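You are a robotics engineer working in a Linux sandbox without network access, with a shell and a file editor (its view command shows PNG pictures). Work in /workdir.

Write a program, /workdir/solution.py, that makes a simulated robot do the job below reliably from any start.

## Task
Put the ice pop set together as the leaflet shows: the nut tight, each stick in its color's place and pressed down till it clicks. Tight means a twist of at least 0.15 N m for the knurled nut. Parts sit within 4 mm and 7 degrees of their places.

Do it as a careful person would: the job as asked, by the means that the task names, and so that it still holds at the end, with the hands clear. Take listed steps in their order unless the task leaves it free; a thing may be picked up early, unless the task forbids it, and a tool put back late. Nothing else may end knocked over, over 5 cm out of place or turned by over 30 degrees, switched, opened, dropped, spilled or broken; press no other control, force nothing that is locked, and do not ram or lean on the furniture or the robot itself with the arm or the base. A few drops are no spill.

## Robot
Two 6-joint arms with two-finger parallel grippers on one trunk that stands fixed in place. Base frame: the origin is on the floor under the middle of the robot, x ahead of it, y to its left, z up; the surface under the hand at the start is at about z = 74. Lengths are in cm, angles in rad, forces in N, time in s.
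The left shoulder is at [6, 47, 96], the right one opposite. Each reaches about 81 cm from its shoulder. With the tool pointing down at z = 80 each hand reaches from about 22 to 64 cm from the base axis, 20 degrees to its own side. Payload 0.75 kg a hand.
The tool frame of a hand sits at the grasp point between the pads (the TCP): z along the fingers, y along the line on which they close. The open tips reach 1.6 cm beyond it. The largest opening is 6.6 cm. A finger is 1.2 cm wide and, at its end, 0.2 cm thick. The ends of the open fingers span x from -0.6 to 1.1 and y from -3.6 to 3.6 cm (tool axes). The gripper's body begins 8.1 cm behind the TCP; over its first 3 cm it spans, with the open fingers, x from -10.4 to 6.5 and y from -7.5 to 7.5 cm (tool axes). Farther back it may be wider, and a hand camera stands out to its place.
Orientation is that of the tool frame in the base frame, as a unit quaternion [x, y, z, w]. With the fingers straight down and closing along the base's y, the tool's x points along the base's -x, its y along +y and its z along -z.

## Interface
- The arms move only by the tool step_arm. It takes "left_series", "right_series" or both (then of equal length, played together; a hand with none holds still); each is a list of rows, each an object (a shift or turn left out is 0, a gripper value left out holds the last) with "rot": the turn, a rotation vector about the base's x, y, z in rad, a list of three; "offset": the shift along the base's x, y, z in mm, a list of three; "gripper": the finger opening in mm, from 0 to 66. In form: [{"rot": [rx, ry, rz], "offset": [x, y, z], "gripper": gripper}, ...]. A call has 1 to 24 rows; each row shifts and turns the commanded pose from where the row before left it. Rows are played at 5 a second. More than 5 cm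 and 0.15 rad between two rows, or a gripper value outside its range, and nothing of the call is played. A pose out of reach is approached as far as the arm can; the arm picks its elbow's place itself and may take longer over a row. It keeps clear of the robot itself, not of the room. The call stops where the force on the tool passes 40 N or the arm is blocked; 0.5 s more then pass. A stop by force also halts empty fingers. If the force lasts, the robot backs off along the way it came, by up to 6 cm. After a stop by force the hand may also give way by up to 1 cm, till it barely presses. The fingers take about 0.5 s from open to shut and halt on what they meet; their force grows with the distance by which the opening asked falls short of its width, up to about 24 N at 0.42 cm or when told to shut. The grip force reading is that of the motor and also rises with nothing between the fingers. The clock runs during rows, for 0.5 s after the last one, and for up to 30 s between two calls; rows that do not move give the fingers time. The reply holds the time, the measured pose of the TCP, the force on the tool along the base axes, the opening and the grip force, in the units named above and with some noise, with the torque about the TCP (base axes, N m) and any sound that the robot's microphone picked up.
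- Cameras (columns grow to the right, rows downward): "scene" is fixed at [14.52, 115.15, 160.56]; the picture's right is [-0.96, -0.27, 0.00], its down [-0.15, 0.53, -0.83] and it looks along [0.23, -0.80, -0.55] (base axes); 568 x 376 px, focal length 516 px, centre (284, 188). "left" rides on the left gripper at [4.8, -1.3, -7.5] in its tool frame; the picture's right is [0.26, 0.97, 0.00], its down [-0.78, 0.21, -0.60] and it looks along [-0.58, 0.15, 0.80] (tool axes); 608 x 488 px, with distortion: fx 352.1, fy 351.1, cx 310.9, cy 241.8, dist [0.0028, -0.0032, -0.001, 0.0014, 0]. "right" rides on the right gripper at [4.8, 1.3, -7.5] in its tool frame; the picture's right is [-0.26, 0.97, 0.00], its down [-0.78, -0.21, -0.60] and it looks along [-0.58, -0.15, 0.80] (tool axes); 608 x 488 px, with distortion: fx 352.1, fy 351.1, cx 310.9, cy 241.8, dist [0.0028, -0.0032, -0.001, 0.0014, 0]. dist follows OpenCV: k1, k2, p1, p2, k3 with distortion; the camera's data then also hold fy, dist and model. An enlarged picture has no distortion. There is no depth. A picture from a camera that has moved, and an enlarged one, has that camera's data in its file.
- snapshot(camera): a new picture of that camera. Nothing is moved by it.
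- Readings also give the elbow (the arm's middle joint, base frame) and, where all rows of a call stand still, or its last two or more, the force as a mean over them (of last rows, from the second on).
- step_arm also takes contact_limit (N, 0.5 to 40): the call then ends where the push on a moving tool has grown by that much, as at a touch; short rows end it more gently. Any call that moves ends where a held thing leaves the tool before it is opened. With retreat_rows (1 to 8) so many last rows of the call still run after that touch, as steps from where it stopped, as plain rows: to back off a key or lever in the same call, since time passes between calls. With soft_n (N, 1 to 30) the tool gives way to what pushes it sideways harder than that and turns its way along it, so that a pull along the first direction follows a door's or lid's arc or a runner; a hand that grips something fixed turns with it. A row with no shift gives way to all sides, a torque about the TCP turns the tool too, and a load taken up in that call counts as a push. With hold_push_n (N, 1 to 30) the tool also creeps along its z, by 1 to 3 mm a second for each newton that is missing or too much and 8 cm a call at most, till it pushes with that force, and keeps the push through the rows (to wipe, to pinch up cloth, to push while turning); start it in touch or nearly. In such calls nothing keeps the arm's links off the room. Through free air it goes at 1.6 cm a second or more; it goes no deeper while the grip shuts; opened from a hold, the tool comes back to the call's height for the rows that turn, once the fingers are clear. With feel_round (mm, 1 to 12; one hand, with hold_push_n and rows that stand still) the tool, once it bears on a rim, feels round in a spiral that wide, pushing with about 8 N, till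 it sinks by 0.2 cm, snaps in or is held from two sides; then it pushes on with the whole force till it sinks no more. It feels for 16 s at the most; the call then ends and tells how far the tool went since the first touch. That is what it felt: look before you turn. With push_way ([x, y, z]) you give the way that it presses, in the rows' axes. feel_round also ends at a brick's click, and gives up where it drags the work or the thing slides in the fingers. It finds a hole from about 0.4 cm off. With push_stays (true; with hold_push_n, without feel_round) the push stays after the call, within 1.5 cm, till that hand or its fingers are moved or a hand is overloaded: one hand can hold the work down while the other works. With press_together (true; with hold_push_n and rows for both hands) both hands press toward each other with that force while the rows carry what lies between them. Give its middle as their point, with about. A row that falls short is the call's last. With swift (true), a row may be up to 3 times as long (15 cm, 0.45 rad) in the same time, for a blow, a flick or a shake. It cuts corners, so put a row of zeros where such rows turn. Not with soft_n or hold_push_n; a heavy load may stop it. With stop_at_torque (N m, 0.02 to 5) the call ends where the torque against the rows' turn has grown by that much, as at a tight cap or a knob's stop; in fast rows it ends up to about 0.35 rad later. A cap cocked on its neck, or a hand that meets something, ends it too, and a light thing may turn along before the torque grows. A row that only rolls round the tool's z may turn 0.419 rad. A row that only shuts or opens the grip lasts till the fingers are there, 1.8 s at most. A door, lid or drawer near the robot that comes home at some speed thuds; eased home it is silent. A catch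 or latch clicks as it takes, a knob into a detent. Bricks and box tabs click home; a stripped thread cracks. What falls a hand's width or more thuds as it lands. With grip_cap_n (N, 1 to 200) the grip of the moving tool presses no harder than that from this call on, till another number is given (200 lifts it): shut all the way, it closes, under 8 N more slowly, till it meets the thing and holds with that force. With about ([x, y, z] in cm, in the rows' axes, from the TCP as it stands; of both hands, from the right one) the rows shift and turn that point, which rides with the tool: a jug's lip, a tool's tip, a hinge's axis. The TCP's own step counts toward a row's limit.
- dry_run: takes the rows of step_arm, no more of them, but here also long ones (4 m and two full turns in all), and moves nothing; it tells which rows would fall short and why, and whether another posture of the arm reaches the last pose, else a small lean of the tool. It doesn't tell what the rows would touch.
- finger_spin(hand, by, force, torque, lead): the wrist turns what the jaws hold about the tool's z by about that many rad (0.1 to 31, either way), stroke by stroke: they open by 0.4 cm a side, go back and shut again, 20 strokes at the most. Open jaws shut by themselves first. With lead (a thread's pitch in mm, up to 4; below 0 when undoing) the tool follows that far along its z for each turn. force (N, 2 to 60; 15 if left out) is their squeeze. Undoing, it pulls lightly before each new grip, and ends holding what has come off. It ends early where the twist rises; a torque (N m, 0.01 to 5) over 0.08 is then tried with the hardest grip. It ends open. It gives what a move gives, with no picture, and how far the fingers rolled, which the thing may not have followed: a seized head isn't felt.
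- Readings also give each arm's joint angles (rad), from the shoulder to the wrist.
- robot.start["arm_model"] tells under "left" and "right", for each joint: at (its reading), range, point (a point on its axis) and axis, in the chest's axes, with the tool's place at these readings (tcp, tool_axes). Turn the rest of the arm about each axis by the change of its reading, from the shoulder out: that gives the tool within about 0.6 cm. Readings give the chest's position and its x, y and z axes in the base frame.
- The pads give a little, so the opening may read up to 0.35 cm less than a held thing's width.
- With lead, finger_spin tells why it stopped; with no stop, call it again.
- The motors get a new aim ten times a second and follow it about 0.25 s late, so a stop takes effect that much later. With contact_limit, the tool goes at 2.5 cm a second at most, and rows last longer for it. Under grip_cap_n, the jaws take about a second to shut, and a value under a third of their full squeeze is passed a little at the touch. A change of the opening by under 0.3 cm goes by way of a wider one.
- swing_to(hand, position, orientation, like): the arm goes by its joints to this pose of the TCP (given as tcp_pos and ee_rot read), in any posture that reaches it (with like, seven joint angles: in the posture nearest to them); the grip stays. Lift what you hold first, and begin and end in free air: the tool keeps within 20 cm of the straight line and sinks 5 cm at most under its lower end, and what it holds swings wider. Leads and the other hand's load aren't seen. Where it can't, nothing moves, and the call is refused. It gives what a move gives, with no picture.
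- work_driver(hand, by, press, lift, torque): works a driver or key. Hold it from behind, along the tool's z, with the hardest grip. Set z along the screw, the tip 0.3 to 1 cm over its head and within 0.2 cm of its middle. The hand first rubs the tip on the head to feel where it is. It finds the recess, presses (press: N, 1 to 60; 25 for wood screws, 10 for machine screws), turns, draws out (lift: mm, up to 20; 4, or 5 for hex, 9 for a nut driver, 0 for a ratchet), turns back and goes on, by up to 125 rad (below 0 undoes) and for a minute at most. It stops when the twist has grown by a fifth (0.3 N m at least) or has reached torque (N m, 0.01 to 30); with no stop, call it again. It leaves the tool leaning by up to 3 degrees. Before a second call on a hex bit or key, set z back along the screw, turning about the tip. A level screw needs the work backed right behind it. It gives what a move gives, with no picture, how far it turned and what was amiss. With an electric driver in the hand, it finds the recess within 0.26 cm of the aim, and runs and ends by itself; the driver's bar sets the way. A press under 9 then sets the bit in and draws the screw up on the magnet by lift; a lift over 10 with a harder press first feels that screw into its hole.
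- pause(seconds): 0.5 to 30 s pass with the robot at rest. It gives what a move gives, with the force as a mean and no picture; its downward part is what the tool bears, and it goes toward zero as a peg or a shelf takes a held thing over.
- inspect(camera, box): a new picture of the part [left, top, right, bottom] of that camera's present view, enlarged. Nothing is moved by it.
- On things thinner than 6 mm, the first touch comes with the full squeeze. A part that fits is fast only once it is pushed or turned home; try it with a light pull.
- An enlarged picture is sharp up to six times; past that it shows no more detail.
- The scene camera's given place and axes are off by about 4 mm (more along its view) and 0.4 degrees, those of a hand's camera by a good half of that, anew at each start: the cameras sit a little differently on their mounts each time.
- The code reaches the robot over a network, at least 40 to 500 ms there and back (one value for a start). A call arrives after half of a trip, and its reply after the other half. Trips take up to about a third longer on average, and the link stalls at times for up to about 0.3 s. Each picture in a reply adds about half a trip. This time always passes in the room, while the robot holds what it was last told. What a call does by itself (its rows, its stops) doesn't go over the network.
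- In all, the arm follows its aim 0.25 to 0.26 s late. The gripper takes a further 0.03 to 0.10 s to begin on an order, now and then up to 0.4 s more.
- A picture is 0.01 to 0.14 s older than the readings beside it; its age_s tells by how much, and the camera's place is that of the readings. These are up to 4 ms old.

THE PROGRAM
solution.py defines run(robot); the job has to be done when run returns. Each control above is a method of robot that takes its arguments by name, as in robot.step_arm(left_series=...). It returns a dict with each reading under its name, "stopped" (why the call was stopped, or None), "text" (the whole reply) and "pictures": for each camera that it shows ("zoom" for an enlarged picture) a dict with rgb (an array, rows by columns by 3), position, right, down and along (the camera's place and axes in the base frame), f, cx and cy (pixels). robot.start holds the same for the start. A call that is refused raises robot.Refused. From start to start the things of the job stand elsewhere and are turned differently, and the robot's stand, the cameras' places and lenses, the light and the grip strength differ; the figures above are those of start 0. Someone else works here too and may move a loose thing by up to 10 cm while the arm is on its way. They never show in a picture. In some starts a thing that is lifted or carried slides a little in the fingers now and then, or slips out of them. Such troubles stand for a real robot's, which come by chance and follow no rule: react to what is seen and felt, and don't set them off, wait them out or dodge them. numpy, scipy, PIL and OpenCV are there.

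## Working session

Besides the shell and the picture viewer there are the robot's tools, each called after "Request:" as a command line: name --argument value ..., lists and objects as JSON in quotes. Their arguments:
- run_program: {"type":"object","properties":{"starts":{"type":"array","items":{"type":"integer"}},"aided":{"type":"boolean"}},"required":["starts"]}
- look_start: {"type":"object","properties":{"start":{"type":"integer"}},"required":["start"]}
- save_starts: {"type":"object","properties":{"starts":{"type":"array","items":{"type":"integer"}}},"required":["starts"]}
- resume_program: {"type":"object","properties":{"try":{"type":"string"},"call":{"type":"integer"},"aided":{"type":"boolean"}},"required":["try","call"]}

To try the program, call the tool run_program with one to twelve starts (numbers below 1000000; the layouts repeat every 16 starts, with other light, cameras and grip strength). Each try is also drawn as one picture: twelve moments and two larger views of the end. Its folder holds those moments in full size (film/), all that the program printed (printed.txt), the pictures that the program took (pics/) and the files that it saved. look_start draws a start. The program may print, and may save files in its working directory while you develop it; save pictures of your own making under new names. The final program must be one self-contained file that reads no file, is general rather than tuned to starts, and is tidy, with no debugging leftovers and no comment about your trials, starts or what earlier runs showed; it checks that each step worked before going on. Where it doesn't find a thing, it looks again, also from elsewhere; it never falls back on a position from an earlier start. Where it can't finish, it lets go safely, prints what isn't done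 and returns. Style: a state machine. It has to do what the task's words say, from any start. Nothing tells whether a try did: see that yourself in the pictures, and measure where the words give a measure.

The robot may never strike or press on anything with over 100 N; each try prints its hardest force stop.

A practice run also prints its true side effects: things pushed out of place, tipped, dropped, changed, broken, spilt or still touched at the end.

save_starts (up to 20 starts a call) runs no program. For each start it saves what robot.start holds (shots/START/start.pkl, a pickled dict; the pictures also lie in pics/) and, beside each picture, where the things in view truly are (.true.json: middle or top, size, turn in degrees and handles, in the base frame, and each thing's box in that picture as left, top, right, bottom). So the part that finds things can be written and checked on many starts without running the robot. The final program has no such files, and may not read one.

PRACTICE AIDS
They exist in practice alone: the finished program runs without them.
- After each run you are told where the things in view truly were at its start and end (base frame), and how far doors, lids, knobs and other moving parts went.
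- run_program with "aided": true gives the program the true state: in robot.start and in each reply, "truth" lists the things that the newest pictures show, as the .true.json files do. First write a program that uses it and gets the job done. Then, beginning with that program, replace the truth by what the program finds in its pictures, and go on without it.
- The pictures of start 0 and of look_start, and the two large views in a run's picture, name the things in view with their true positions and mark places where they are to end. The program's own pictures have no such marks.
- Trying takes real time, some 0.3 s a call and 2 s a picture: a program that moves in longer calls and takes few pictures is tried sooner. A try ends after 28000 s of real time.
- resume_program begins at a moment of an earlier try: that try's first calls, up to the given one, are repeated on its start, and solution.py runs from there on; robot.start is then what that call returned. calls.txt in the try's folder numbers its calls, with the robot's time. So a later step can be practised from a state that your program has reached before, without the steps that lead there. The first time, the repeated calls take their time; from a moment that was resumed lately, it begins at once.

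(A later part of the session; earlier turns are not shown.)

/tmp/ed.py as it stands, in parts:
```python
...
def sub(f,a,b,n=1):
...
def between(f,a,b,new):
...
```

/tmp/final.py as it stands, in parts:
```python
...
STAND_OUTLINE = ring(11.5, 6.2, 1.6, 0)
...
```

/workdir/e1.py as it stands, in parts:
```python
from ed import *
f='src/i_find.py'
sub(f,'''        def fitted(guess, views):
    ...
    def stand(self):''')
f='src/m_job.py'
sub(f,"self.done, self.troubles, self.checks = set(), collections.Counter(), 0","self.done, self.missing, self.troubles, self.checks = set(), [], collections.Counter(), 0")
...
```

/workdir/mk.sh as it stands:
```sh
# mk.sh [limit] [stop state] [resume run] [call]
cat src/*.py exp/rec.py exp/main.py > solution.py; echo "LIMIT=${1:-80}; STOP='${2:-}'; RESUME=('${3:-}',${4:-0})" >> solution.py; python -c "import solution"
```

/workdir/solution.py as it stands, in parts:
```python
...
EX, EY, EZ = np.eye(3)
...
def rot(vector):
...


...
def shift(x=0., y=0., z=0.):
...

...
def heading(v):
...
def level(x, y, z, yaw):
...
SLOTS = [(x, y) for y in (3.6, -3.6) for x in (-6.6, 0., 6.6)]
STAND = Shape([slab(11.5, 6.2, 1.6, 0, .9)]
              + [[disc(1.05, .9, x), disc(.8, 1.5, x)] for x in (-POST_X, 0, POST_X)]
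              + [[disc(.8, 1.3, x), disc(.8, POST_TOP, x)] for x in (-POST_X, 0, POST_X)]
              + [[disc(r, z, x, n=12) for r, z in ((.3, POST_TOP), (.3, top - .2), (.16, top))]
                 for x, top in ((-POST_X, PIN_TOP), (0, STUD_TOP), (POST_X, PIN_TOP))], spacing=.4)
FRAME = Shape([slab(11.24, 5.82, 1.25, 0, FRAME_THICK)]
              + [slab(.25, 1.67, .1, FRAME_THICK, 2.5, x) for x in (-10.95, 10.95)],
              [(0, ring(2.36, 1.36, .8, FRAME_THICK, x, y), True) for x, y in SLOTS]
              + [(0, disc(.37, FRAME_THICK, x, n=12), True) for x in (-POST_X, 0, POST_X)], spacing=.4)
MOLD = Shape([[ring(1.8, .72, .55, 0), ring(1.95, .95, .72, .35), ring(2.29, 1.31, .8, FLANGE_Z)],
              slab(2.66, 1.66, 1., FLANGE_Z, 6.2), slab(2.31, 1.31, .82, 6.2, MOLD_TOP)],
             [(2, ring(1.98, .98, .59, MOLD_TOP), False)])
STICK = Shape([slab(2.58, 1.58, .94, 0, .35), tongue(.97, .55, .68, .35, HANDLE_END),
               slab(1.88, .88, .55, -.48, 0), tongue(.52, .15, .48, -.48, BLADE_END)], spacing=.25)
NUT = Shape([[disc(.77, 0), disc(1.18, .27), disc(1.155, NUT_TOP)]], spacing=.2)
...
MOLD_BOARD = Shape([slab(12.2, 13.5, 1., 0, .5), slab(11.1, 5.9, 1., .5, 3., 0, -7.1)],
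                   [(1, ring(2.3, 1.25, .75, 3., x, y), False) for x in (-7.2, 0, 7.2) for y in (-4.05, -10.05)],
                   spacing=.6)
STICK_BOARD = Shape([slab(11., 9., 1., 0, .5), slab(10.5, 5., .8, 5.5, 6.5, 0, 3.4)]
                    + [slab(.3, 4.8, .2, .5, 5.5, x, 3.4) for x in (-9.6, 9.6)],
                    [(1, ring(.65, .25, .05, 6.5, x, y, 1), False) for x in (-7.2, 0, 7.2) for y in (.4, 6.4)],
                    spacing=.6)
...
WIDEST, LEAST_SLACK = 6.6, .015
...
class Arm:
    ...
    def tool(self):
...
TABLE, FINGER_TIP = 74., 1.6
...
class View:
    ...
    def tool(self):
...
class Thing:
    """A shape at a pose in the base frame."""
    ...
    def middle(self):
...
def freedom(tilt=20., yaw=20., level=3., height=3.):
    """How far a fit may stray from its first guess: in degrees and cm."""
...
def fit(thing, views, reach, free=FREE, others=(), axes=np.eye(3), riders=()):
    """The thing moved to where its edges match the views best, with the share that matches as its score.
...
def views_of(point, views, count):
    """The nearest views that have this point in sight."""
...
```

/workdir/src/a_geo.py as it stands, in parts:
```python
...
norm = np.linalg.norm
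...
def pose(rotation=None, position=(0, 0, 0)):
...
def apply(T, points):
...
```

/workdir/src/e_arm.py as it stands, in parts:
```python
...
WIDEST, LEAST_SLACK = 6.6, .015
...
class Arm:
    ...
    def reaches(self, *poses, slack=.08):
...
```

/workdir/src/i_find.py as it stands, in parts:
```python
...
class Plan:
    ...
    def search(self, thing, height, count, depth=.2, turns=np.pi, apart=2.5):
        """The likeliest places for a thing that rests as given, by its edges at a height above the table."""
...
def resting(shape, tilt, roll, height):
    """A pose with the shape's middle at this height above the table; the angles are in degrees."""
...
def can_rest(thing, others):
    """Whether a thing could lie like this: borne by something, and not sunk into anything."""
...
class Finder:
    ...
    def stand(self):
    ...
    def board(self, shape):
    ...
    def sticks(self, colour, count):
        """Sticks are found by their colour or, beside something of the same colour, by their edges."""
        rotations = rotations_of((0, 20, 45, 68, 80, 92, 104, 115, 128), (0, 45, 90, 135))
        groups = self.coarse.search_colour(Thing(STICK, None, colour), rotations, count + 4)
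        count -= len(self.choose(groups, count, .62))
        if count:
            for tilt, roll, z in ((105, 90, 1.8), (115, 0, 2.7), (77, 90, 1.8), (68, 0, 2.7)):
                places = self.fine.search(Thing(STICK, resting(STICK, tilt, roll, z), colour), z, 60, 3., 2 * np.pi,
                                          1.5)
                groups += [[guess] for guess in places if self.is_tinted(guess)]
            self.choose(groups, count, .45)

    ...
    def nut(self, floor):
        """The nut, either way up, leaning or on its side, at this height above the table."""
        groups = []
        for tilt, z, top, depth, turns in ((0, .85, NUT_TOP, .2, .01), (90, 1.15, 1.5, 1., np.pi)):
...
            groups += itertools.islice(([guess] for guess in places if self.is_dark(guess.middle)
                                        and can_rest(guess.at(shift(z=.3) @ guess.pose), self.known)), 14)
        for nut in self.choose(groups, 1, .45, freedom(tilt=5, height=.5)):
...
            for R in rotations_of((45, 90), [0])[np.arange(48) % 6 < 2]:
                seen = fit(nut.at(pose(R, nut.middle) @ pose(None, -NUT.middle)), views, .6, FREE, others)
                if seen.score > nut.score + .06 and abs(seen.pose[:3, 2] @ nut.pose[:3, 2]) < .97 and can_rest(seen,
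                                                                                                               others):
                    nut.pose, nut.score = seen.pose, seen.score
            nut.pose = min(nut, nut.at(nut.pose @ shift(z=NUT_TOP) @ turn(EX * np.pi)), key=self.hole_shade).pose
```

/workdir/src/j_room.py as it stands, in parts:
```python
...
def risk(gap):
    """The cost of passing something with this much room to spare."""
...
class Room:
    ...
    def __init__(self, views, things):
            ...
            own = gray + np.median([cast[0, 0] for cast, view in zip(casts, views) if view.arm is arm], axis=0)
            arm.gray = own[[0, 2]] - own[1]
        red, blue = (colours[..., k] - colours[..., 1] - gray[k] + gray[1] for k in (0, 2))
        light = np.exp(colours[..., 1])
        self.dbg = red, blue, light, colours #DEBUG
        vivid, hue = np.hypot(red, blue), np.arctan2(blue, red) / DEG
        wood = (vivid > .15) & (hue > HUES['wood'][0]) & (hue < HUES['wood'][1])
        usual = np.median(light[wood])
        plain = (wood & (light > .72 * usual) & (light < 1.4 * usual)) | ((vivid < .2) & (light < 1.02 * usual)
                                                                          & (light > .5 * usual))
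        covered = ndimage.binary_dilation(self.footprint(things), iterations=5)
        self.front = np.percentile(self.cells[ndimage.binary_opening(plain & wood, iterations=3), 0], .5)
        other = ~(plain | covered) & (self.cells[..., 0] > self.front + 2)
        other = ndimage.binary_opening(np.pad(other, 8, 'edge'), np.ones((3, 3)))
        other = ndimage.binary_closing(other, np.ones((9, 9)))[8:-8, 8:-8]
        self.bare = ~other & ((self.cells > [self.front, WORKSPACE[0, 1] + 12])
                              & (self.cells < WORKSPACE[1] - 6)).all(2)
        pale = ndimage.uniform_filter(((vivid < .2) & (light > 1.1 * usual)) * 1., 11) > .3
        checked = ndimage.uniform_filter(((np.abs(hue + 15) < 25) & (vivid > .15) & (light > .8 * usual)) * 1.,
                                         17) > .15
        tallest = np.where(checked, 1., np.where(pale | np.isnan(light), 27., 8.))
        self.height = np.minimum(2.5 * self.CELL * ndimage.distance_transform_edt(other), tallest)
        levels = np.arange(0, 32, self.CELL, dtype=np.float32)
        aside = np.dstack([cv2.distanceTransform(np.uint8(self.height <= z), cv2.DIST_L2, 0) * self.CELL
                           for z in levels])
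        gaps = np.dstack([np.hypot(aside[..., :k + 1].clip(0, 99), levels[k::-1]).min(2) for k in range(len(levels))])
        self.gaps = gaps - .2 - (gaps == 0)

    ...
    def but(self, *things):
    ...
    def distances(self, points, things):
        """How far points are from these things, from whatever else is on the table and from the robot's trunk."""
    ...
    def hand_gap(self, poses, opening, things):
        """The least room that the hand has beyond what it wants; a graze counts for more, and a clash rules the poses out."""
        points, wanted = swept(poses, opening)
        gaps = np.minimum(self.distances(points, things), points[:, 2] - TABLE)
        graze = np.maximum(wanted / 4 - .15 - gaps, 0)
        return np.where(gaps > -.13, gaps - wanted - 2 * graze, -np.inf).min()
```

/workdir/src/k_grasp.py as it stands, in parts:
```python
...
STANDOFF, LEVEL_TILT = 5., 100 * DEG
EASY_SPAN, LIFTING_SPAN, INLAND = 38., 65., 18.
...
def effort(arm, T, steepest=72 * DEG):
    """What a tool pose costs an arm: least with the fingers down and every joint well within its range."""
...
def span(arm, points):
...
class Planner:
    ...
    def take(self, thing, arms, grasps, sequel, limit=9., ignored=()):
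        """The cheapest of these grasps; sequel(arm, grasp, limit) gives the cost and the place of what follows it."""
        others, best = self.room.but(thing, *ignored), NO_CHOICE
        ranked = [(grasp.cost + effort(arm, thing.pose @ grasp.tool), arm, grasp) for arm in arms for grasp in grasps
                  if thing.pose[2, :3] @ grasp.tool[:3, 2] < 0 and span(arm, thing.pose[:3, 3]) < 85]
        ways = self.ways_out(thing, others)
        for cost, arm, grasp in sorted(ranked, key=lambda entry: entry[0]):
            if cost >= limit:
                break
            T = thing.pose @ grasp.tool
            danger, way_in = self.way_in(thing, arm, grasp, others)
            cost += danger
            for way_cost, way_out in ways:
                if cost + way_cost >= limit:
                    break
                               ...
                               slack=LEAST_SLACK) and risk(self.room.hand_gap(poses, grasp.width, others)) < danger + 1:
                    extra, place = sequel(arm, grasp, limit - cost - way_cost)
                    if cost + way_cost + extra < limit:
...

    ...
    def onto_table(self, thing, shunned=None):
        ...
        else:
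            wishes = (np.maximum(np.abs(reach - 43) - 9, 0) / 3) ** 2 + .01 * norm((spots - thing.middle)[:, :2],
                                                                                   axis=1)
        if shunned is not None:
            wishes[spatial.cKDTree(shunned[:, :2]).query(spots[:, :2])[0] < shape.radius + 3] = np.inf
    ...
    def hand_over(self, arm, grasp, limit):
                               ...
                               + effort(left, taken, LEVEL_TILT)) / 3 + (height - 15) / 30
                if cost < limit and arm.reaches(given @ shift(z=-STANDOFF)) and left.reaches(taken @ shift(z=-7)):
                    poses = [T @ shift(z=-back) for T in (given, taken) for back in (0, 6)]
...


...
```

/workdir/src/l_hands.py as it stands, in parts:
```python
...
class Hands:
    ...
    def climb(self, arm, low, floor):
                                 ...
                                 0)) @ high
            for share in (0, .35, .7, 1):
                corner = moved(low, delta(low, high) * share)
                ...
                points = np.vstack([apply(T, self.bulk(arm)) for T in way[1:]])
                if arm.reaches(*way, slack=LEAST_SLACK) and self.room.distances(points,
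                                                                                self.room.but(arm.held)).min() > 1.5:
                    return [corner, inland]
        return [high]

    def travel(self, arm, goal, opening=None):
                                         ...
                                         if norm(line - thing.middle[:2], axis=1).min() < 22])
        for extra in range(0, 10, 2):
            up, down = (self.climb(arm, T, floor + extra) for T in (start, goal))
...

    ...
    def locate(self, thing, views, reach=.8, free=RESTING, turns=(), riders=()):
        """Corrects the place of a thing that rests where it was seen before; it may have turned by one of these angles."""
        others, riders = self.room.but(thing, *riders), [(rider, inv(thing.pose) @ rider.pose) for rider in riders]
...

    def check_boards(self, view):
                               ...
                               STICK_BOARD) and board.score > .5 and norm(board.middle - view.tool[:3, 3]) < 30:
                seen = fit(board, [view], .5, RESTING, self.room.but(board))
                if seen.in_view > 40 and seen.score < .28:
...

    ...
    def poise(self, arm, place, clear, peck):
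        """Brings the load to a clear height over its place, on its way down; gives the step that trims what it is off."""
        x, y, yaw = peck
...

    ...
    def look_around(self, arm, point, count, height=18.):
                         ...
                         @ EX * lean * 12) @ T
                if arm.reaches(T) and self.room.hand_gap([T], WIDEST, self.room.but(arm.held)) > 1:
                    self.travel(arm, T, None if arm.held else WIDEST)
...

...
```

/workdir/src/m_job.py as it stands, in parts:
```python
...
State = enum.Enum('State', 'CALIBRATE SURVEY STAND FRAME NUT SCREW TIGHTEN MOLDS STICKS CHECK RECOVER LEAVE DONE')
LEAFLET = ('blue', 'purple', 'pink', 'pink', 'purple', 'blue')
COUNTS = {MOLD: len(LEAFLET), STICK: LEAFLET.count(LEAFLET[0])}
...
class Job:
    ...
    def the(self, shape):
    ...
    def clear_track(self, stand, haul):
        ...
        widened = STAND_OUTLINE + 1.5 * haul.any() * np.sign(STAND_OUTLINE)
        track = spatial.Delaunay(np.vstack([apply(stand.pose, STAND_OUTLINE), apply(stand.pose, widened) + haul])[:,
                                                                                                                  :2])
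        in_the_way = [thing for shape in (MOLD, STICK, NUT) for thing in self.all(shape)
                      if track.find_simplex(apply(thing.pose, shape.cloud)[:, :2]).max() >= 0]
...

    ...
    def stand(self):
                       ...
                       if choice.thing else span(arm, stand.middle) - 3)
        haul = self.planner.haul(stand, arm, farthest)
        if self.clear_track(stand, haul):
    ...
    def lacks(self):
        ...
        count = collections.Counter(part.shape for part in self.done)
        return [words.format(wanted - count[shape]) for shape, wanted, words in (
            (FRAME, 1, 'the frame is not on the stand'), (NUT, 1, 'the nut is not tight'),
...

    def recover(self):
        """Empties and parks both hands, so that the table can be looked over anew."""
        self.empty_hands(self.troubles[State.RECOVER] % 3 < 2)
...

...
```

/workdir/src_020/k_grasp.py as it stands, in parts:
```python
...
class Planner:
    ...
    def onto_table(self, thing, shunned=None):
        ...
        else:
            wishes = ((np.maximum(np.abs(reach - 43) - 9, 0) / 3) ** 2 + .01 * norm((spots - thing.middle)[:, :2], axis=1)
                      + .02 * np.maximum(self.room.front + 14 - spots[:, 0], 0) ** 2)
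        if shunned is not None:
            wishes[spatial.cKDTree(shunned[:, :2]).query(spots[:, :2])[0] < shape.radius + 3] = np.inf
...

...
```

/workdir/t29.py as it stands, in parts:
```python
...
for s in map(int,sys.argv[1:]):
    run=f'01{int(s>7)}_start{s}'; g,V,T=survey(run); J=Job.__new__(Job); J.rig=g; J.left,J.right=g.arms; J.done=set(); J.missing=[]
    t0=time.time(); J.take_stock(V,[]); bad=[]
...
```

```bash
cd /workdir && python - <<'E'
from ed import *
between('src/i_find.py',"                if seen.score > nut.score + .06 and","                    nut.pose, nut.score",'''                turned = abs(seen.pose[:3, 2] @ nut.pose[:3, 2]) < .97
                if turned and seen.score > nut.score + .06 and can_rest(seen, others):
''')
between('src/j_room.py',"        plain = (wood &","        covered = ndimage",'''        plain = ((wood & (light > .72 * usual) & (light < 1.4 * usual))
                 | ((vivid < .2) & (light < 1.02 * usual) & (light > .5 * usual)))
''')
sub('src/j_room.py',"The least room that the hand has beyond what it wants; a graze counts for more, and a clash rules the poses out.","The hand's least room beyond what it wants; a graze counts for more, and a clash rules the poses out.")
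between('src/k_grasp.py',"            wishes = (np.maximum(np.abs(reach - 43)","        if shunned is not None",'''            wishes = ((np.maximum(np.abs(reach - 43) - 9, 0) / 3) ** 2
                      + .01 * norm((spots - thing.middle)[:, :2], axis=1))
''')
between('src/l_hands.py',"                if arm.reaches(*way, slack=LEAST_SLACK) and","                    return [corner, inland]",'''                gap = self.room.distances(points, self.room.but(arm.held)).min()
                if gap > 1.5 and arm.reaches(*way, slack=LEAST_SLACK):
''')
sub('src/l_hands.py',"Corrects the place of a thing that rests where it was seen before; it may have turned by one of these angles.","Corrects the place of a thing that rests where it was seen; it may have turned by one of these angles.")
sub('src/l_hands.py',"Brings the load to a clear height over its place, on its way down; gives the step that trims what it is off.","Brings the load down to a clear height over its place; gives the step that trims what it is off.")
between('src/m_job.py',"        track = spatial.Delaunay(np.vstack","        in_the_way = [thing for shape",'''        corners = np.vstack([apply(stand.pose, STAND_OUTLINE), apply(stand.pose, widened) + haul])
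        track = spatial.Delaunay(corners[:, :2])
''')
E
python wrapl.py; diff -u0 src_024 src | grep '^+' | grep -v '^+++' | cut -c1-125 | head -190 | tail -130
```

```text
+        """A thing that may lean or lie in any way, somewhere below or around its last known place."""
+        shape, chance = thing.shape, np.random.default_rng(0)
+        centre = pose(thing.pose[:3, :3], [*thing.middle[:2], TABLE + shape.half.min() + 2])
+        spread = [.3, .3, .4, 5, 5, 2] if shape.radius > 10 else [2, 2, 2, 5, 5, 1.5]
+        guesses = [[thing.at(moved(centre, step * spread) @ pose(None, -shape.middle))]
+                   for step in chance.normal(size=(int(3000 / shape.radius), 6))]
+        self.choose(guesses, 1, .55, reach=shape.radius / 2.5)
+
+                groups.append([guess,
+                               guess.at(pose(rot(EZ * np.pi), guess.middle) @ pose(None, -guess.middle) @ guess.pose)])
+                places = self.fine.search(Thing(STICK, resting(STICK, tilt, roll, z), colour), z, 60, 3., 2 * np.pi,
+                                          1.5)
+        shares = [v.sample(v.tint(stick.colour), v.project(axis)).mean() / 255
+                  for v in self.best_views(stick.middle, 6)]
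+                for v in self.best_views(point, 5)]
+        return bool(seen) and np.median([max(rgb.mean() / mean, np.ptp(rgb) / (.4 * rgb.max() + 1))
+                                         for rgb, mean in seen]) < 1
+        for view in self.best_views(nut.middle, 10):
+                middle, rim = (view.sample(view.smooth, view.project(apply(nut.pose, disc(r, 0)))).sum(1)
+                               for r in (.17, .62))
+            places = self.fine.search(Thing(NUT, resting(NUT, tilt, 0, floor + z)), floor + top, 200, depth, turns, 1.5)
+            groups += itertools.islice(([guess] for guess in places if self.is_dark(guess.middle)
+                                        and can_rest(guess.at(shift(z=.3) @ guess.pose), self.known)), 14)
+            views, others = self.best_views(nut.middle, 8), self.known[:-1]
+                turned = abs(seen.pose[:3, 2] @ nut.pose[:3, 2]) < .97
+                if turned and seen.score > nut.score + .06 and can_rest(seen, others):
+        grid = np.stack(np.meshgrid(*[np.linspace(a, b, int((b - a) / 2.6) + 2)
+                                      for a, b in ((x0, x1), (-y, y), (z0, z1))]), -1)
+        plain = ((wood & (light > .72 * usual) & (light < 1.4 * usual))
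+                 | ((vivid < .2) & (light < 1.02 * usual) & (light > .5 * usual)))
+        self.bare = ~other & ((self.cells > [self.front, WORKSPACE[0, 1] + 12])
+                              & (self.cells < WORKSPACE[1] - 6)).all(2)
+        checked = ndimage.uniform_filter(((np.abs(hue + 15) < 25) & (vivid > .15) & (light > .8 * usual)) * 1.,
+                                         17) > .15
+        aside = np.dstack([cv2.distanceTransform(np.uint8(self.height <= z), cv2.DIST_L2, 0) * self.CELL
+                           for z in levels])
+        """The hand's least room beyond what it wants; a graze counts for more, and a clash rules the poses out."""
+        sets = [pinches('neck', EZ * z, y, -EZ, angles, 1., width, cost)
+                for y, width, cost in ((EY, 2.5, 0), (EX, 4.5, .4))
+            for grasp in pinches('post', (x, 0, 5.5), rot(EZ * angle) @ EX, -EZ, range(30, 71, 10), 1.5, 1.6,
+                                 abs(x) / 4, [3.])]
+    ways = {MOLD: [(0, 0, 0), (84, 90, 5), (83, 0, 5)],
+            NUT: [(0, 0, 0)] + [(90, roll, 5) for roll in range(0, 180, 15)],
+                if arm.reaches(poses[-1],
+                               slack=LEAST_SLACK) and risk(self.room.hand_gap(poses, grasp.width, others)) < danger + 1:
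+        return min((way for way in ways if farthest - 1.1 < span(arm, thing.middle + way) < farthest), key=cost,
+                   default=np.zeros(3))
+        def sequel(arm, grasp, _):
+        return min(effort(arm, place @ grasp.tool)
+                   + risk(self.room.hand_gap([place @ grasp.tool], grasp.opening, self.room.but(thing)))
+            wishes = ((np.maximum(np.abs(reach - 43) - 9, 0) / 3) ** 2
+                      + .01 * norm((spots - thing.middle)[:, :2], axis=1))
+                    ranked += [(costs[k], pose(None, spots[k]) @ T) for k in np.argsort(costs)[:30:6]
+                               if costs[k] < limit]
+                cost = near + (effort(arm, given, LEVEL_TILT)
+                               + effort(left, taken, LEVEL_TILT)) / 3 + (height - 15) / 30
+PECKS = [(0, 0, 0)] * 2 + [(*(rot(EZ * 2.4 * k) @ EX)[:2] * (.07 + .01 * k), (k % 3 - 1) * .04 * k * DEG)
+                           for k in range(13)]
+SWINGS = [np.array([0, angle, 0, x, 0, z]) for angle in np.linspace(-1.6, 1.6, 15) for x in (-1, 0, 1)
+          for z in (-1, 0, 1, 2)]
+            inland = shift(x=max(self.room.front + INLAND - apply(high @ arm.in_hand, arm.held.shape.middle)[0],
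+                                 0)) @ high
+                gap = self.room.distances(points, self.room.but(arm.held)).min()
+                if gap > 1.5 and arm.reaches(*way, slack=LEAST_SLACK):
+        floor = 2.5 + max([TABLE + 9]
+                          + [apply(thing.pose, thing.shape.cloud)[:, 2].max() for thing in self.room.but(arm.held)
+        """Corrects the place of a thing that rests where it was seen; it may have turned by one of these angles."""
+            if board.shape in (MOLD_BOARD,
+                               STICK_BOARD) and board.score > .5 and norm(board.middle - view.tool[:3, 3]) < 30:
+                better = [guess for guess in map(slid, steps)
+                          if guess.score > seen.score + .1 and guess.in_view > in_view]
+        """Brings the load down to a clear height over its place; gives the step that trims what it is off."""
+                T = pose(None, -rot(EZ * (bearing + spin)) @ EX * .45 * (T[2, 3] - point[2]) - rot(EZ * bearing)
+                         @ EX * lean * 12) @ T
+COUNTS = {MOLD: len(LEAFLET), STICK: LEAFLET.count(LEAFLET[0])}
+        self.done, self.missing, self.troubles, self.checks = set(), [], collections.Counter(), 0
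+        return next((thing for thing in self.all(shape)
+                     if sits(thing, self.seat(shape, slot), .3 if shape is FRAME else 1.)
+        for slot in range(len(SLOTS)):
+            top = self.seated(STICK, slot) or self.seated(MOLD, slot)
+            if top in self.done and fit(top, views_of(top.middle, views, 10), .5, freedom(1, 1, .2, .2),
+                                        self.room.but(top)).score < .38:
+                self.done.remove(top)
+        return [self.the(STAND), *self.done]
+            seen = fit(thing, views_of(thing.middle, views, 10), .5, freedom(tilt=3, height=.3),
+                       [t for t in expected if t is not thing])
+        def lacking(shape, colour=None):
+            return COUNTS.get(shape, 1) - sum(thing.shape is shape and thing.colour == colour for thing in finder.known)
+        def search_around(*shapes):
+            for thing in self.missing:
+                if thing.shape in shapes and lacking(thing.shape, thing.colour):
+                    finder.strayed(thing)
+
+        self.missing += [thing for thing in expected if thing not in known]
+        search_around(STAND, FRAME)
+        if lacking(MOLD):
+            finder.upright_molds(lacking(MOLD))
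+            if lacking(STICK, colour):
+                finder.sticks(colour, lacking(STICK, colour))
+            if lacking(MOLD):
+                finder.fallen_molds(lacking(MOLD), floor)
+        search_around(MOLD, STICK)
+        self.missing = [thing for thing in self.missing if lacking(thing.shape, thing.colour)]
+        for (grasps, limit), ignored in itertools.product(((grasps_of, 13.), (skew_grasps_of, 50.)),
+                                                          ([], small)[:depth]):
+                                                self.planner.onto_table(thing, shunned), limit, ignored)
+                              for thing in things)
+                points, wanted = swept(approach(choice.thing.pose @ choice.grasp.tool, choice.way_in),
+                                       choice.grasp.opening)
+        widened = STAND_OUTLINE + 1.5 * haul.any() * np.sign(STAND_OUTLINE)
+        corners = np.vstack([apply(stand.pose, STAND_OUTLINE), apply(stand.pose, widened) + haul])
+        track = spatial.Delaunay(corners[:, :2])
+            thing.pose = level(x, y, z
+                               if thing in molds else TABLE + 1.95 * (thing.shape is FRAME), heading(thing.pose[:, 0]))
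+        calibration.by_shapes(plates + molds,
+                              [freedom(tilt=.03, height=.5 if t in molds else .01) for t in plates + molds])
+        if self.seated(FRAME):
+        if abs(span(arm, stand.middle) - EASY_SPAN) < 11 and apply(stand.pose, STAND_OUTLINE)[:, 2].max() < TABLE + .6:
+            return State.STAND if self.clear_track(stand, np.zeros(3)) else State.FRAME
+        farthest = min(LIFTING_SPAN - self.troubles[State.STAND], np.inf
+                       if choice.thing else span(arm, stand.middle) - 3)
+        choice = self.planner.take(frame, [arm], grasps_by(FRAME, 'middle'),
+                                   self.planner.into(frame, [self.seat(FRAME)], 5), 15.)
+        stud = fit(Thing(STUD, self.over_stud(-STROKE / 2)), [view], .25, freedom(.1, .1, .1, .03),
+                   self.all(NUT) + self.all(FRAME))
+            return self.planner.into(stick,
+                                     [self.seat(STICK, slot) for slot in waiting if LEAFLET[slot] == stick.colour], 7)
+            (MOLD, 6, '{} of the molds not in the frame'), (STICK, 6, '{} of the sticks not pressed home'))
+                if count[shape] < wanted]
+                arm.held.pose, arm.held = arm.tool @ arm.in_hand, None
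```

```bash
cd /workdir && python - <<'E'
from ed import *
f='src/i_find.py'
between(f,"                places = self.fine.search(Thing(STICK, resting","                groups += [[guess] for guess in places if self.is_tinted",'''                lying = Thing(STICK, resting(STICK, tilt, roll, z), colour)
                places = self.fine.search(lying, z, 60, 3., 2 * np.pi, 1.5)
''')
between('src/j_room.py',"        checked = ndimage","        tallest =",'''        reddish = (np.abs(hue + 15) < 25) & (vivid > .15) & (light > .8 * usual)
        checked = ndimage.uniform_filter(reddish * 1., 17) > .15
''')
f='src/k_grasp.py'
between(f,"                if arm.reaches(poses[-1],\n","                    extra, place = sequel",'''                if (arm.reaches(poses[-1], slack=LEAST_SLACK)
                        and risk(self.room.hand_gap(poses, grasp.width, others)) < danger + 1):
''')
between(f,"                cost = near + (effort(arm, given","                if cost < limit and arm.reaches(given",'''                strain = effort(arm, given, LEVEL_TILT) + effort(left, taken, LEVEL_TILT)
                cost = near + strain / 3 + (height - 15) / 30
''')
f='src/l_hands.py'
between(f,"            inland = shift(x=max(","            for share in",'''            from_edge = apply(high @ arm.in_hand, arm.held.shape.middle)[0] - self.room.front
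            inland = shift(x=max(INLAND - from_edge, 0)) @ high
''')
between(f,"        floor = 2.5 + max([TABLE + 9]","        for extra in range",'''        passed = [thing for thing in self.room.but(arm.held) if norm(line - thing.middle[:2], axis=1).min() < 22]
        floor = 2.5 + max([TABLE + 9] + [apply(thing.pose, thing.shape.cloud)[:, 2].max() for thing in passed])
''')
between(f,"            if board.shape in (MOLD_BOARD,\n","                seen = fit(board",'''            near = norm(board.middle - view.tool[:3, 3]) < 30
            if board.shape in (MOLD_BOARD, STICK_BOARD) and board.score > .5 and near:
''')
between(f,"                T = pose(None, -rot(EZ * (bearing + spin))","                if arm.reaches(T) and self.room.hand_gap([T], WIDEST",'''                back = rot(EZ * (bearing + spin)) @ EX * .45 * (T[2, 3] - point[2]) + rot(EZ * bearing) @ EX * lean * 12
                T = pose(None, -back) @ T
''')
f='src/m_job.py'
between(f,"            if top in self.done and fit(top","        return [self.the(STAND), *self.done]",'''            if top in self.done:
                seen = fit(top, views_of(top.middle, views, 10), .5, freedom(1, 1, .2, .2), self.room.but(top))
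                if seen.score < .38:
                    self.done.remove(top)
''')
between(f,"            thing.pose = level(x, y, z\n","        calibration.by_shapes",'''            z = z if thing in molds else TABLE + 1.95 * (thing.shape is FRAME)
            thing.pose = level(x, y, z, heading(thing.pose[:, 0]))
''')
between(f,"        farthest = min(LIFTING_SPAN","        haul = self.planner.haul",'''        farthest = LIFTING_SPAN - self.troubles[State.STAND]
        if not choice.thing:
            farthest = min(farthest, span(arm, stand.middle) - 3)
''')
between(f,"        return [words.format(wanted","\n    def recover",'''        goals = ((FRAME, 'the frame is not on the stand'), (NUT, 'the nut is not tight'),
                 (MOLD, '{} of the molds not in the frame'), (STICK, '{} of the sticks not pressed home'))
        return [words.format(COUNTS[shape] - count[shape]) for shape, words in goals if count[shape] < COUNTS[shape]]
''')
sub(f,"COUNTS = {MOLD: len(LEAFLET), STICK: LEAFLET.count(LEAFLET[0])}","COUNTS = {STAND: 1, FRAME: 1, NUT: 1, MOLD: len(SLOTS), STICK: len(SLOTS), MOLD_BOARD: 1, STICK_BOARD: 1}")
sub(f,"            return COUNTS.get(shape, 1) - sum(thing.shape is shape and thing.colour == colour for thing in finder.known)",
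'''            wanted = LEAFLET.count(colour) if colour else COUNTS[shape]
            return wanted - sum(thing.shape is shape and thing.colour == colour for thing in finder.known)''')
E
python wrapl.py; cat > fin.sh <<'E'
cat src/*.py | grep -v '#DEBUG$' > solution.py; python -c "import solution"; wc -l solution.py
E
sed -i 's/J.done=set()/J.done=set(); J.missing=[]/' t13.py; sh r13.sh "0 1 2 3 4 5 6 7" "8 9 10 11 12 13 14 15" | grep -v "seize\|haul" | tr '\n' ' '
```

```text
start 0    ok start 1    ok start 2    ok start 3    ok start 4    ok start 5    ok start 6    ok start 7    ok start 8    ok start 9    ok start 10    ok start 11       HANDS NEAR 2.3    ok start 12    ok start 13    ok start 14    ok start 15    ok 
```

```bash
cd /workdir && rm -rf src_026 && cp -r src src_026 && sh mk.sh 200
```

```text
(no output)
```

Request:
run_program --starts '[48,49,51,52,53,54,55,56]'

```text
start 48: the program ran to its end; ended at 1610 s after 810 calls; force stops 0; side effects: none; picture: runs/026_start48/film.png
truly, at the start (base frame, cm): ice pop stand middle [52.6, 3.7, 78.3], turned -94.0 degrees; slotted frame middle [61.4, 29.0, 77.2], turned -90.0 degrees; ice pop mold middle [37.9, 22.9, 78.4], turned 29.0 degrees; ice pop mold middle [38.5, 36.4, 78.4], turned -153.0 degrees; ice pop mold middle [40.3, 11.2, 78.4], turned -59.0 degrees; ice pop mold middle [45.8, 46.5, 78.4], turned -64.0 degrees; ice pop mold middle [40.8, -1.7, 78.4], turned 83.0 degrees; ice pop mold middle [58.5, 45.0, 78.4], turned -137.0 degrees; knurled nut middle [38.4, -17.9, 74.8], turned 76.0 degrees; blue pop stick middle [70.7, -29.2, 76.8], turned -60.0 degrees; purple pop stick middle [69.0, -7.6, 76.2], turned 130.0 degrees; pink pop stick middle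 [35.5, -24.1, 75.8], turned -159.0 degrees; pink pop stick middle [38.5, -13.4, 76.8], turned -122.0 degrees; purple pop stick middle [37.5, -36.4, 76.8], turned -90.0 degrees; blue pop stick middle [65.6, -37.7, 76.8], turned -129.0 degrees; mold drying board middle [54.6, 29.0, 75.5], turned -90.0 degrees
truly, at the end (base frame, cm): ice pop stand middle [45.0, 64.3, 78.3], turned 96.0 degrees; slotted frame middle [45.1, 64.3, 82.4], turned 96.0 degrees; ice pop mold middle [41.5, 64.0, 80.1], turned 96.0 degrees; ice pop mold middle [42.2, 57.3, 80.1], turned -84.0 degrees; ice pop mold middle [40.8, 70.6, 80.1], turned 96.0 degrees; ice pop mold middle [49.4, 58.0, 80.1], turned 96.0 degrees; ice pop mold middle [48.7, 64.6, 80.1], turned -84.0 degrees; ice pop mold middle [47.9, 71.1, 80.1], turned -84.0 degrees; knurled nut middle [45.0, 64.3, 82.5], turned 155.0 degrees; blue pop stick middle [42.2, 57.3, 83.9], turned 96.0 degrees; purple pop stick middle [48.8, 64.6, 83.9], turned 96.0 degrees; pink pop stick middle [49.4, 57.9, 83.9], turned -84.0 degrees; pink pop stick middle [40.9, 70.5, 83.9], turned 97.0 degrees; purple pop stick middle [41.5, 63.9, 83.9], turned 96.0 degrees; blue pop stick middle [47.9, 71.2, 83.9], turned 96.0 degrees; purple t-shirt middle [48.9, -55.7, 77.1], its own corners (two of the hem, then the upper outer ends) [[43.3, -63.6, 74.2], [41.1, -46.2, 74.5], [48.0, -49.1, 74.1], [48.9, -57.9, 74.1]], the middle of its top edge [50.6, -48.3, 74.6], 19% lying open
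NUT: the frame is not where it was
lacks []

start 49: the program ran to its end; ended at 1314 s after 763 calls; force stops 0; side effects: none; picture: runs/026_start49/film.png
truly, at the start (base frame, cm): ice pop stand middle [42.8, -10.3, 78.3], turned 153.0 degrees; slotted frame middle [56.4, 14.0, 77.2], turned -90.0 degrees; ice pop mold middle [33.2, 4.7, 78.4], turned -18.0 degrees; ice pop mold middle [39.6, 14.0, 78.9], turned -90.0 degrees; ice pop mold middle [39.6, 6.8, 78.9], turned -90.0 degrees; ice pop mold middle [42.9, 29.9, 78.4], turned 15.0 degrees; ice pop mold middle [34.1, 27.7, 78.4], turned 169.0 degrees; ice pop mold middle [33.2, 17.6, 78.4], turned 161.0 degrees; knurled nut middle [38.3, -34.2, 74.8], turned -104.0 degrees; blue pop stick middle [59.2, -10.3, 76.8], turned 136.0 degrees; purple pop stick middle [62.3, -35.0, 75.8], turned 57.0 degrees; pink pop stick middle [42.4, -43.0, 76.4], turned -89.0 degrees; pink pop stick middle [39.2, -25.6, 76.8], turned -172.0 degrees; purple pop stick middle [63.3, -45.1, 75.8], turned -97.0 degrees; blue pop stick middle [41.4, -47.5, 77.3], turned 21.0 degrees; mold drying board middle [49.6, 14.0, 75.5], turned -90.0 degrees
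truly, at the end (base frame, cm): ice pop stand middle [43.8, 57.9, 78.3], turned 90.0 degrees; slotted frame middle [43.7, 57.9, 82.4], turned 90.0 degrees; ice pop mold middle [40.0, 64.4, 80.1], turned 91.0 degrees; ice pop mold middle [47.4, 57.9, 80.1], turned 90.0 degrees; ice pop mold middle [47.3, 64.4, 80.1], turned 90.0 degrees; ice pop mold middle [40.2, 57.9, 80.1], turned 90.0 degrees; ice pop mold middle [40.2, 51.2, 80.1], turned -90.0 degrees; ice pop mold middle [47.3, 51.2, 80.1], turned -90.0 degrees; knurled nut middle [43.8, 57.9, 82.5], turned 115.0 degrees; blue pop stick middle [40.2, 51.3, 83.9], turned 90.0 degrees; purple pop stick middle [47.4, 57.9, 83.9], turned 90.0 degrees; pink pop stick middle [47.3, 51.2, 83.9], turned -89.0 degrees; pink pop stick middle [40.1, 64.5, 83.9], turned 91.0 degrees; purple pop stick middle [40.2, 57.9, 83.9], turned 90.0 degrees; blue pop stick middle [47.3, 64.5, 83.9], turned 90.0 degrees; purple t-shirt middle [43.9, -70.7, 77.1], its own corners (two of the hem, then the upper outer ends) [[38.3, -78.6, 74.2], [36.1, -61.2, 74.5], [43.0, -64.1, 74.1], [43.9, -72.9, 74.1]], the middle of its top edge [45.6, -63.3, 74.6], 19% lying open
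MOLDS: the mold board is not where it was
lacks []

start 51: the program ran to its end; ended at 1553 s after 893 calls; force stops 0; side effects: none; picture: runs/026_start51/film.png
truly, at the start (base frame, cm): ice pop stand middle [50.6, 1.6, 78.3], turned 11.0 degrees; slotted frame middle [53.1, 28.2, 77.2], turned -88.0 degrees; ice pop mold middle [30.4, 44.4, 78.4], turned 111.0 degrees; ice pop mold middle [28.1, 27.2, 78.4], turned -94.0 degrees; ice pop mold middle [44.5, 10.5, 75.7], turned -162.0 degrees; ice pop mold middle [42.1, 50.9, 78.4], turned -100.0 degrees; ice pop mold middle [42.3, 27.9, 78.9], turned -88.0 degrees; ice pop mold middle [30.4, -3.8, 78.4], turned -25.0 degrees; knurled nut middle [28.4, -20.4, 74.8], turned 139.0 degrees; blue pop stick middle [27.3, -6.2, 76.8], turned 145.0 degrees; purple pop stick middle [30.4, 13.8, 76.8], turned 117.0 degrees; pink pop stick middle [42.3, -5.2, 77.6], turned 83.0 degrees; pink pop stick middle [37.6, -32.2, 76.3], turned -108.0 degrees; purple pop stick middle [58.5, -40.8, 76.8], turned -89.0 degrees; blue pop stick middle [55.5, -29.8, 75.7], turned -111.0 degrees; mold drying board middle [46.3, 28.1, 75.5], turned -88.0 degrees
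truly, at the end (base frame, cm): ice pop stand middle [34.3, 80.8, 78.3], turned -91.0 degrees; slotted frame middle [34.3, 80.7, 82.4], turned 89.0 degrees; ice pop mold middle [37.9, 74.1, 80.1], turned -91.0 degrees; ice pop mold middle [38.1, 87.4, 80.1], turned 89.0 degrees; ice pop mold middle [30.7, 80.9, 80.1], turned 89.0 degrees; ice pop mold middle [38.0, 80.8, 80.1], turned -91.0 degrees; ice pop mold middle [30.7, 74.1, 80.1], turned 89.0 degrees; ice pop mold middle [30.9, 87.4, 80.1], turned 90.0 degrees; knurled nut middle [34.3, 80.8, 82.5], turned -25.0 degrees; blue pop stick middle [38.1, 87.4, 84.0], turned 89.0 degrees; purple pop stick middle [38.0, 80.9, 83.9], turned -90.0 degrees; pink pop stick middle [30.9, 87.4, 84.0], turned -90.0 degrees; pink pop stick middle [38.0, 74.1, 83.9], turned -90.0 degrees; purple pop stick middle [30.8, 80.8, 83.9], turned -91.0 degrees; blue pop stick middle [30.8, 74.1, 83.9], turned -91.0 degrees; purple t-shirt middle [38.9, -55.7, 77.1], its own corners (two of the hem, then the upper outer ends) [[33.3, -63.6, 74.2], [31.1, -46.2, 74.5], [38.0, -49.1, 74.1], [38.9, -57.9, 74.1]], the middle of its top edge [40.6, -48.3, 74.6], 19% lying open
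FRAME: the stand is not where it was
STICKS: the stick board is not where it was
lacks []

start 52: the program ran to its end; ended at 1335 s after 661 calls; force stops 0; side effects: none; picture: runs/026_start52/film.png
truly, at the start (base frame, cm): ice pop stand middle [54.9, 0.3, 78.3], turned -85.0 degrees; slotted frame middle [56.4, 29.0, 77.2], turned -90.0 degrees; ice pop mold middle [40.5, 10.8, 78.4], turned 134.0 degrees; ice pop mold middle [36.1, 42.3, 78.4], turned -167.0 degrees; ice pop mold middle [34.6, -1.9, 78.4], turned -70.0 degrees; ice pop mold middle [46.9, 47.2, 78.4], turned -84.0 degrees; ice pop mold middle [33.4, 26.0, 78.4], turned -81.0 degrees; ice pop mold middle [41.5, 2.2, 78.4], turned 167.0 degrees; knurled nut middle [76.1, -30.9, 74.8], turned 118.0 degrees; blue pop stick middle [35.3, -27.2, 75.7], turned 92.0 degrees; purple pop stick middle [49.0, -44.4, 76.8], turned 62.0 degrees; pink pop stick middle [65.8, -32.3, 75.8], turned -112.0 degrees; pink pop stick middle [42.1, -19.5, 77.3], turned -134.0 degrees; purple pop stick middle [66.0, -25.0, 75.8], turned 114.0 degrees; blue pop stick middle [43.7, -28.4, 76.3], turned -151.0 degrees; mold drying board middle [49.6, 29.0, 75.5], turned -90.0 degrees
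truly, at the end (base frame, cm): ice pop stand middle [43.5, 66.6, 78.3], turned 90.0 degrees; slotted frame middle [43.5, 66.6, 82.4], turned 90.0 degrees; ice pop mold middle [40.0, 73.3, 80.1], turned -91.0 degrees; ice pop mold middle [39.8, 60.1, 80.1], turned -90.0 degrees; ice pop mold middle [47.2, 73.1, 80.1], turned 90.0 degrees; ice pop mold middle [47.1, 66.6, 80.1], turned 90.0 degrees; ice pop mold middle [47.2, 60.1, 80.1], turned 90.0 degrees; ice pop mold middle [40.0, 66.5, 80.1], turned -90.0 degrees; knurled nut middle [43.5, 66.6, 82.5], turned -4.0 degrees; blue pop stick middle [47.2, 73.1, 84.0], turned -90.0 degrees; purple pop stick middle [40.0, 66.6, 83.9], turned -90.0 degrees; pink pop stick middle [40.0, 73.3, 83.9], turned 90.0 degrees; pink pop stick middle [47.2, 60.1, 83.9], turned 90.0 degrees; purple pop stick middle [47.2, 66.6, 83.9], turned -90.0 degrees; blue pop stick middle [39.9, 60.0, 83.9], turned 90.0 degrees; purple t-shirt middle [43.9, -55.7, 77.0], its own corners (two of the hem, then the upper outer ends) [[38.3, -63.6, 74.2], [36.1, -46.2, 74.5], [43.1, -49.1, 74.1], [43.9, -57.9, 74.1]], the middle of its top edge [45.7, -48.4, 74.2], 19% lying open
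lacks []

start 53: the program ran to its end; ended at 1200 s after 655 calls; force stops 0; side effects: none; picture: runs/026_start53/film.png
truly, at the start (base frame, cm): ice pop stand middle [48.1, -8.3, 78.3], turned -92.0 degrees; slotted frame middle [51.4, 19.0, 77.2], turned -90.0 degrees; ice pop mold middle [27.7, 33.1, 78.4], turned 26.0 degrees; ice pop mold middle [27.7, -0.3, 78.4], turned -90.0 degrees; ice pop mold middle [29.0, 17.2, 78.4], turned -2.0 degrees; ice pop mold middle [40.6, 26.2, 78.9], turned -90.0 degrees; ice pop mold middle [42.5, 37.8, 78.4], turned 150.0 degrees; ice pop mold middle [36.4, 1.3, 78.4], turned 119.0 degrees; knurled nut middle [57.2, -37.5, 74.8], turned -27.0 degrees; blue pop stick middle [39.8, -35.2, 77.3], turned -62.0 degrees; purple pop stick middle [56.4, -13.5, 76.8], turned -109.0 degrees; pink pop stick middle [27.9, -41.8, 76.8], turned -95.0 degrees; pink pop stick middle [32.3, -23.3, 76.8], turned -102.0 degrees; purple pop stick middle [39.7, -21.1, 75.8], turned 16.0 degrees; blue pop stick middle [42.4, -52.8, 75.8], turned -129.0 degrees; stick drying board middle [43.6, -37.0, 77.2], turned -90.0 degrees
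truly, at the end (base frame, cm): ice pop stand middle [41.0, 64.5, 78.3], turned 90.0 degrees; slotted frame middle [41.1, 64.5, 82.4], turned 90.0 degrees; ice pop mold middle [44.6, 64.5, 80.1], turned 90.0 degrees; ice pop mold middle [37.4, 57.9, 80.1], turned 90.0 degrees; ice pop mold middle [44.6, 57.9, 80.1], turned 90.0 degrees; ice pop mold middle [37.4, 64.5, 80.1], turned 90.0 degrees; ice pop mold middle [44.6, 71.1, 80.1], turned -90.0 degrees; ice pop mold middle [37.4, 71.1, 80.1], turned -90.0 degrees; knurled nut middle [41.0, 64.5, 82.5], turned 44.0 degrees; blue pop stick middle [37.4, 57.9, 83.9], turned -89.0 degrees; purple pop stick middle [44.6, 64.5, 83.9], turned 90.0 degrees; pink pop stick middle [44.6, 57.8, 83.9], turned -89.0 degrees; pink pop stick middle [37.5, 71.1, 83.9], turned 90.0 degrees; purple pop stick middle [37.4, 64.5, 83.9], turned 90.0 degrees; blue pop stick middle [44.7, 71.1, 83.9], turned -90.0 degrees; purple t-shirt middle [38.9, -65.7, 77.1], its own corners (two of the hem, then the upper outer ends) [[33.3, -73.6, 74.2], [31.2, -56.2, 74.5], [38.0, -59.1, 74.1], [38.9, -67.8, 74.1]], the middle of its top edge [40.7, -58.2, 74.6], 19% lying open
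lacks []

start 54: the program ran to its end; ended at 1333 s after 660 calls; force stops 0; side effects: none; picture: runs/026_start54/film.png
truly, at the start (base frame, cm): ice pop stand middle [47.6, -3.6, 78.3], turned -90.0 degrees; slotted frame middle [55.0, 23.1, 77.2], turned -90.0 degrees; ice pop mold middle [39.2, 43.1, 78.4], turned 78.0 degrees; ice pop mold middle [31.5, -13.3, 78.4], turned 25.0 degrees; ice pop mold middle [28.7, 16.9, 78.4], turned -36.0 degrees; ice pop mold middle [31.8, 39.6, 78.4], turned 3.0 degrees; ice pop mold middle [44.2, 23.1, 78.9], turned -90.0 degrees; ice pop mold middle [34.2, 5.7, 78.4], turned -85.0 degrees; knurled nut middle [29.8, -30.9, 74.8], turned 98.0 degrees; blue pop stick middle [30.0, -23.9, 76.8], turned -160.0 degrees; purple pop stick middle [58.7, -23.8, 75.8], turned -24.0 degrees; pink pop stick middle [51.7, -21.1, 80.4], turned 3.0 degrees; pink pop stick middle [38.1, -31.0, 76.3], turned 139.0 degrees; purple pop stick middle [60.3, -39.1, 75.8], turned -15.0 degrees; blue pop stick middle [45.1, -45.0, 76.8], turned -31.0 degrees; stick drying board middle [44.3, -32.2, 77.2], turned -88.0 degrees
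truly, at the end (base frame, cm): ice pop stand middle [40.6, 62.0, 78.3], turned 94.0 degrees; slotted frame middle [40.6, 61.9, 82.4], turned 94.0 degrees; ice pop mold middle [44.3, 62.1, 80.1], turned 94.0 degrees; ice pop mold middle [37.1, 61.8, 80.1], turned 94.0 degrees; ice pop mold middle [36.7, 68.3, 80.1], turned 94.0 degrees; ice pop mold middle [43.9, 68.9, 80.1], turned 94.0 degrees; ice pop mold middle [44.6, 55.6, 80.1], turned 94.0 degrees; ice pop mold middle [37.5, 55.0, 80.1], turned 94.0 degrees; knurled nut middle [40.6, 62.0, 82.5], turned 170.0 degrees; blue pop stick middle [43.9, 68.8, 83.9], turned -87.0 degrees; purple pop stick middle [44.2, 62.1, 83.9], turned -86.0 degrees; pink pop stick middle [44.6, 55.5, 83.9], turned -87.0 degrees; pink pop stick middle [36.7, 68.3, 83.9], turned -87.0 degrees; purple pop stick middle [37.1, 61.8, 83.9], turned -86.0 degrees; blue pop stick middle [37.5, 55.1, 83.9], turned 93.0 degrees; purple t-shirt middle [38.9, -60.7, 77.1], its own corners (two of the hem, then the upper outer ends) [[33.3, -68.6, 74.2], [31.1, -51.2, 74.5], [38.0, -54.1, 74.1], [38.9, -62.9, 74.1]], the middle of its top edge [40.6, -53.3, 74.6], 19% lying open
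lacks []

start 55: the program ran to its end; ended at 1243 s after 655 calls; force stops 0; side effects: none; picture: runs/026_start55/film.png
truly, at the start (base frame, cm): ice pop stand middle [44.6, 5.9, 78.3], turned 117.0 degrees; slotted frame middle [51.4, 34.0, 77.2], turned -90.0 degrees; ice pop mold middle [28.5, 37.9, 78.4], turned -123.0 degrees; ice pop mold middle [28.2, 46.7, 78.4], turned -7.0 degrees; ice pop mold middle [27.1, 27.6, 75.5], turned 33.0 degrees; ice pop mold middle [35.5, 49.4, 78.4], turned -105.0 degrees; ice pop mold middle [40.6, 34.0, 78.9], turned -90.0 degrees; ice pop mold middle [60.4, 9.7, 78.4], turned -52.0 degrees; knurled nut middle [36.9, -14.6, 75.3], turned -15.0 degrees; blue pop stick middle [57.7, -28.0, 75.8], turned -83.0 degrees; purple pop stick middle [65.2, -22.9, 76.8], turned -1.0 degrees; pink pop stick middle [42.4, -40.0, 75.8], turned -59.0 degrees; pink pop stick middle [32.7, -29.9, 76.8], turned -67.0 degrees; purple pop stick middle [58.2, -16.1, 76.8], turned 91.0 degrees; blue pop stick middle [27.3, -11.8, 76.8], turned 100.0 degrees; mold drying board middle [44.6, 34.0, 75.5], turned -90.0 degrees
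truly, at the end (base frame, cm): ice pop stand middle [39.9, 67.5, 78.3], turned 91.0 degrees; slotted frame middle [40.0, 67.5, 82.4], turned 91.0 degrees; ice pop mold middle [43.5, 60.9, 80.1], turned -89.0 degrees; ice pop mold middle [36.3, 74.2, 80.1], turned 90.0 degrees; ice pop mold middle [36.5, 67.6, 80.1], turned 91.0 degrees; ice pop mold middle [36.4, 60.9, 80.1], turned -89.0 degrees; ice pop mold middle [43.5, 74.3, 80.1], turned 90.0 degrees; ice pop mold middle [43.7, 67.6, 80.1], turned -89.0 degrees; knurled nut middle [39.9, 67.5, 82.5], turned -91.0 degrees; blue pop stick middle [43.6, 74.2, 84.0], turned 90.0 degrees; purple pop stick middle [43.7, 67.6, 83.9], turned -90.0 degrees; pink pop stick middle [36.3, 74.1, 83.9], turned -89.0 degrees; pink pop stick middle [43.6, 60.9, 83.9], turned -89.0 degrees; purple pop stick middle [36.5, 67.6, 83.9], turned -89.0 degrees; blue pop stick middle [36.5, 60.9, 83.9], turned 90.0 degrees; purple t-shirt middle [38.9, -50.7, 77.1], its own corners (two of the hem, then the upper outer ends) [[33.3, -58.6, 74.2], [31.1, -41.2, 74.5], [38.0, -44.1, 74.1], [38.9, -52.9, 74.1]], the middle of its top edge [40.7, -43.2, 74.6], 19% lying open
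lacks []

start 56: the program ran to its end; ended at 1397 s after 693 calls; force stops 0; side effects: none; picture: runs/026_start56/film.png
truly, at the start (base frame, cm): ice pop stand middle [52.6, 5.5, 78.3], turned -90.0 degrees; slotted frame middle [56.4, 34.0, 77.2], turned -90.0 degrees; ice pop mold middle [36.0, 18.6, 78.4], turned 2.0 degrees; ice pop mold middle [34.2, 32.5, 78.4], turned -96.0 degrees; ice pop mold middle [40.1, 12.5, 78.4], turned -95.0 degrees; ice pop mold middle [41.0, 50.8, 75.5], turned -7.0 degrees; ice pop mold middle [49.0, 51.9, 78.4], turned 66.0 degrees; ice pop mold middle [42.4, -0.1, 78.4], turned 104.0 degrees; knurled nut middle [34.2, -11.4, 74.8], turned 109.0 degrees; blue pop stick middle [65.3, -33.8, 75.8], turned -100.0 degrees; purple pop stick middle [45.8, -40.7, 75.9], turned -16.0 degrees; pink pop stick middle [38.3, -30.9, 76.8], turned -180.0 degrees; pink pop stick middle [61.5, -1.1, 76.7], turned -168.0 degrees; purple pop stick middle [68.5, -20.3, 76.8], turned -38.0 degrees; blue pop stick middle [44.0, -24.1, 77.3], turned -26.0 degrees; stick drying board middle [48.6, -22.0, 77.2], turned -90.0 degrees
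truly, at the end (base frame, cm): ice pop stand middle [41.0, 71.4, 78.3], turned -90.0 degrees; slotted frame middle [41.0, 71.4, 82.4], turned 90.0 degrees; ice pop mold middle [37.3, 78.0, 80.1], turned 91.0 degrees; ice pop mold middle [44.7, 64.8, 80.1], turned 90.0 degrees; ice pop mold middle [44.6, 78.1, 80.1], turned 91.0 degrees; ice pop mold middle [44.5, 71.4, 80.1], turned -90.0 degrees; ice pop mold middle [37.4, 64.7, 80.1], turned 90.0 degrees; ice pop mold middle [37.5, 71.4, 80.1], turned -90.0 degrees; knurled nut middle [41.0, 71.4, 82.5], turned 11.0 degrees; blue pop stick middle [44.6, 78.2, 83.9], turned 91.0 degrees; purple pop stick middle [37.5, 71.3, 84.0], turned 90.0 degrees; pink pop stick middle [37.3, 78.0, 83.9], turned 92.0 degrees; pink pop stick middle [44.8, 64.7, 83.9], turned 91.0 degrees; purple pop stick middle [44.5, 71.4, 83.9], turned 89.0 degrees; blue pop stick middle [37.4, 64.7, 83.9], turned 91.0 degrees; purple t-shirt middle [43.9, -50.7, 77.0], its own corners (two of the hem, then the upper outer ends) [[38.3, -58.6, 74.2], [36.2, -41.1, 74.5], [43.1, -44.1, 74.1], [43.9, -52.9, 74.1]], the middle of its top edge [45.9, -43.1, 74.5], 19% lying open
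lacks []
```

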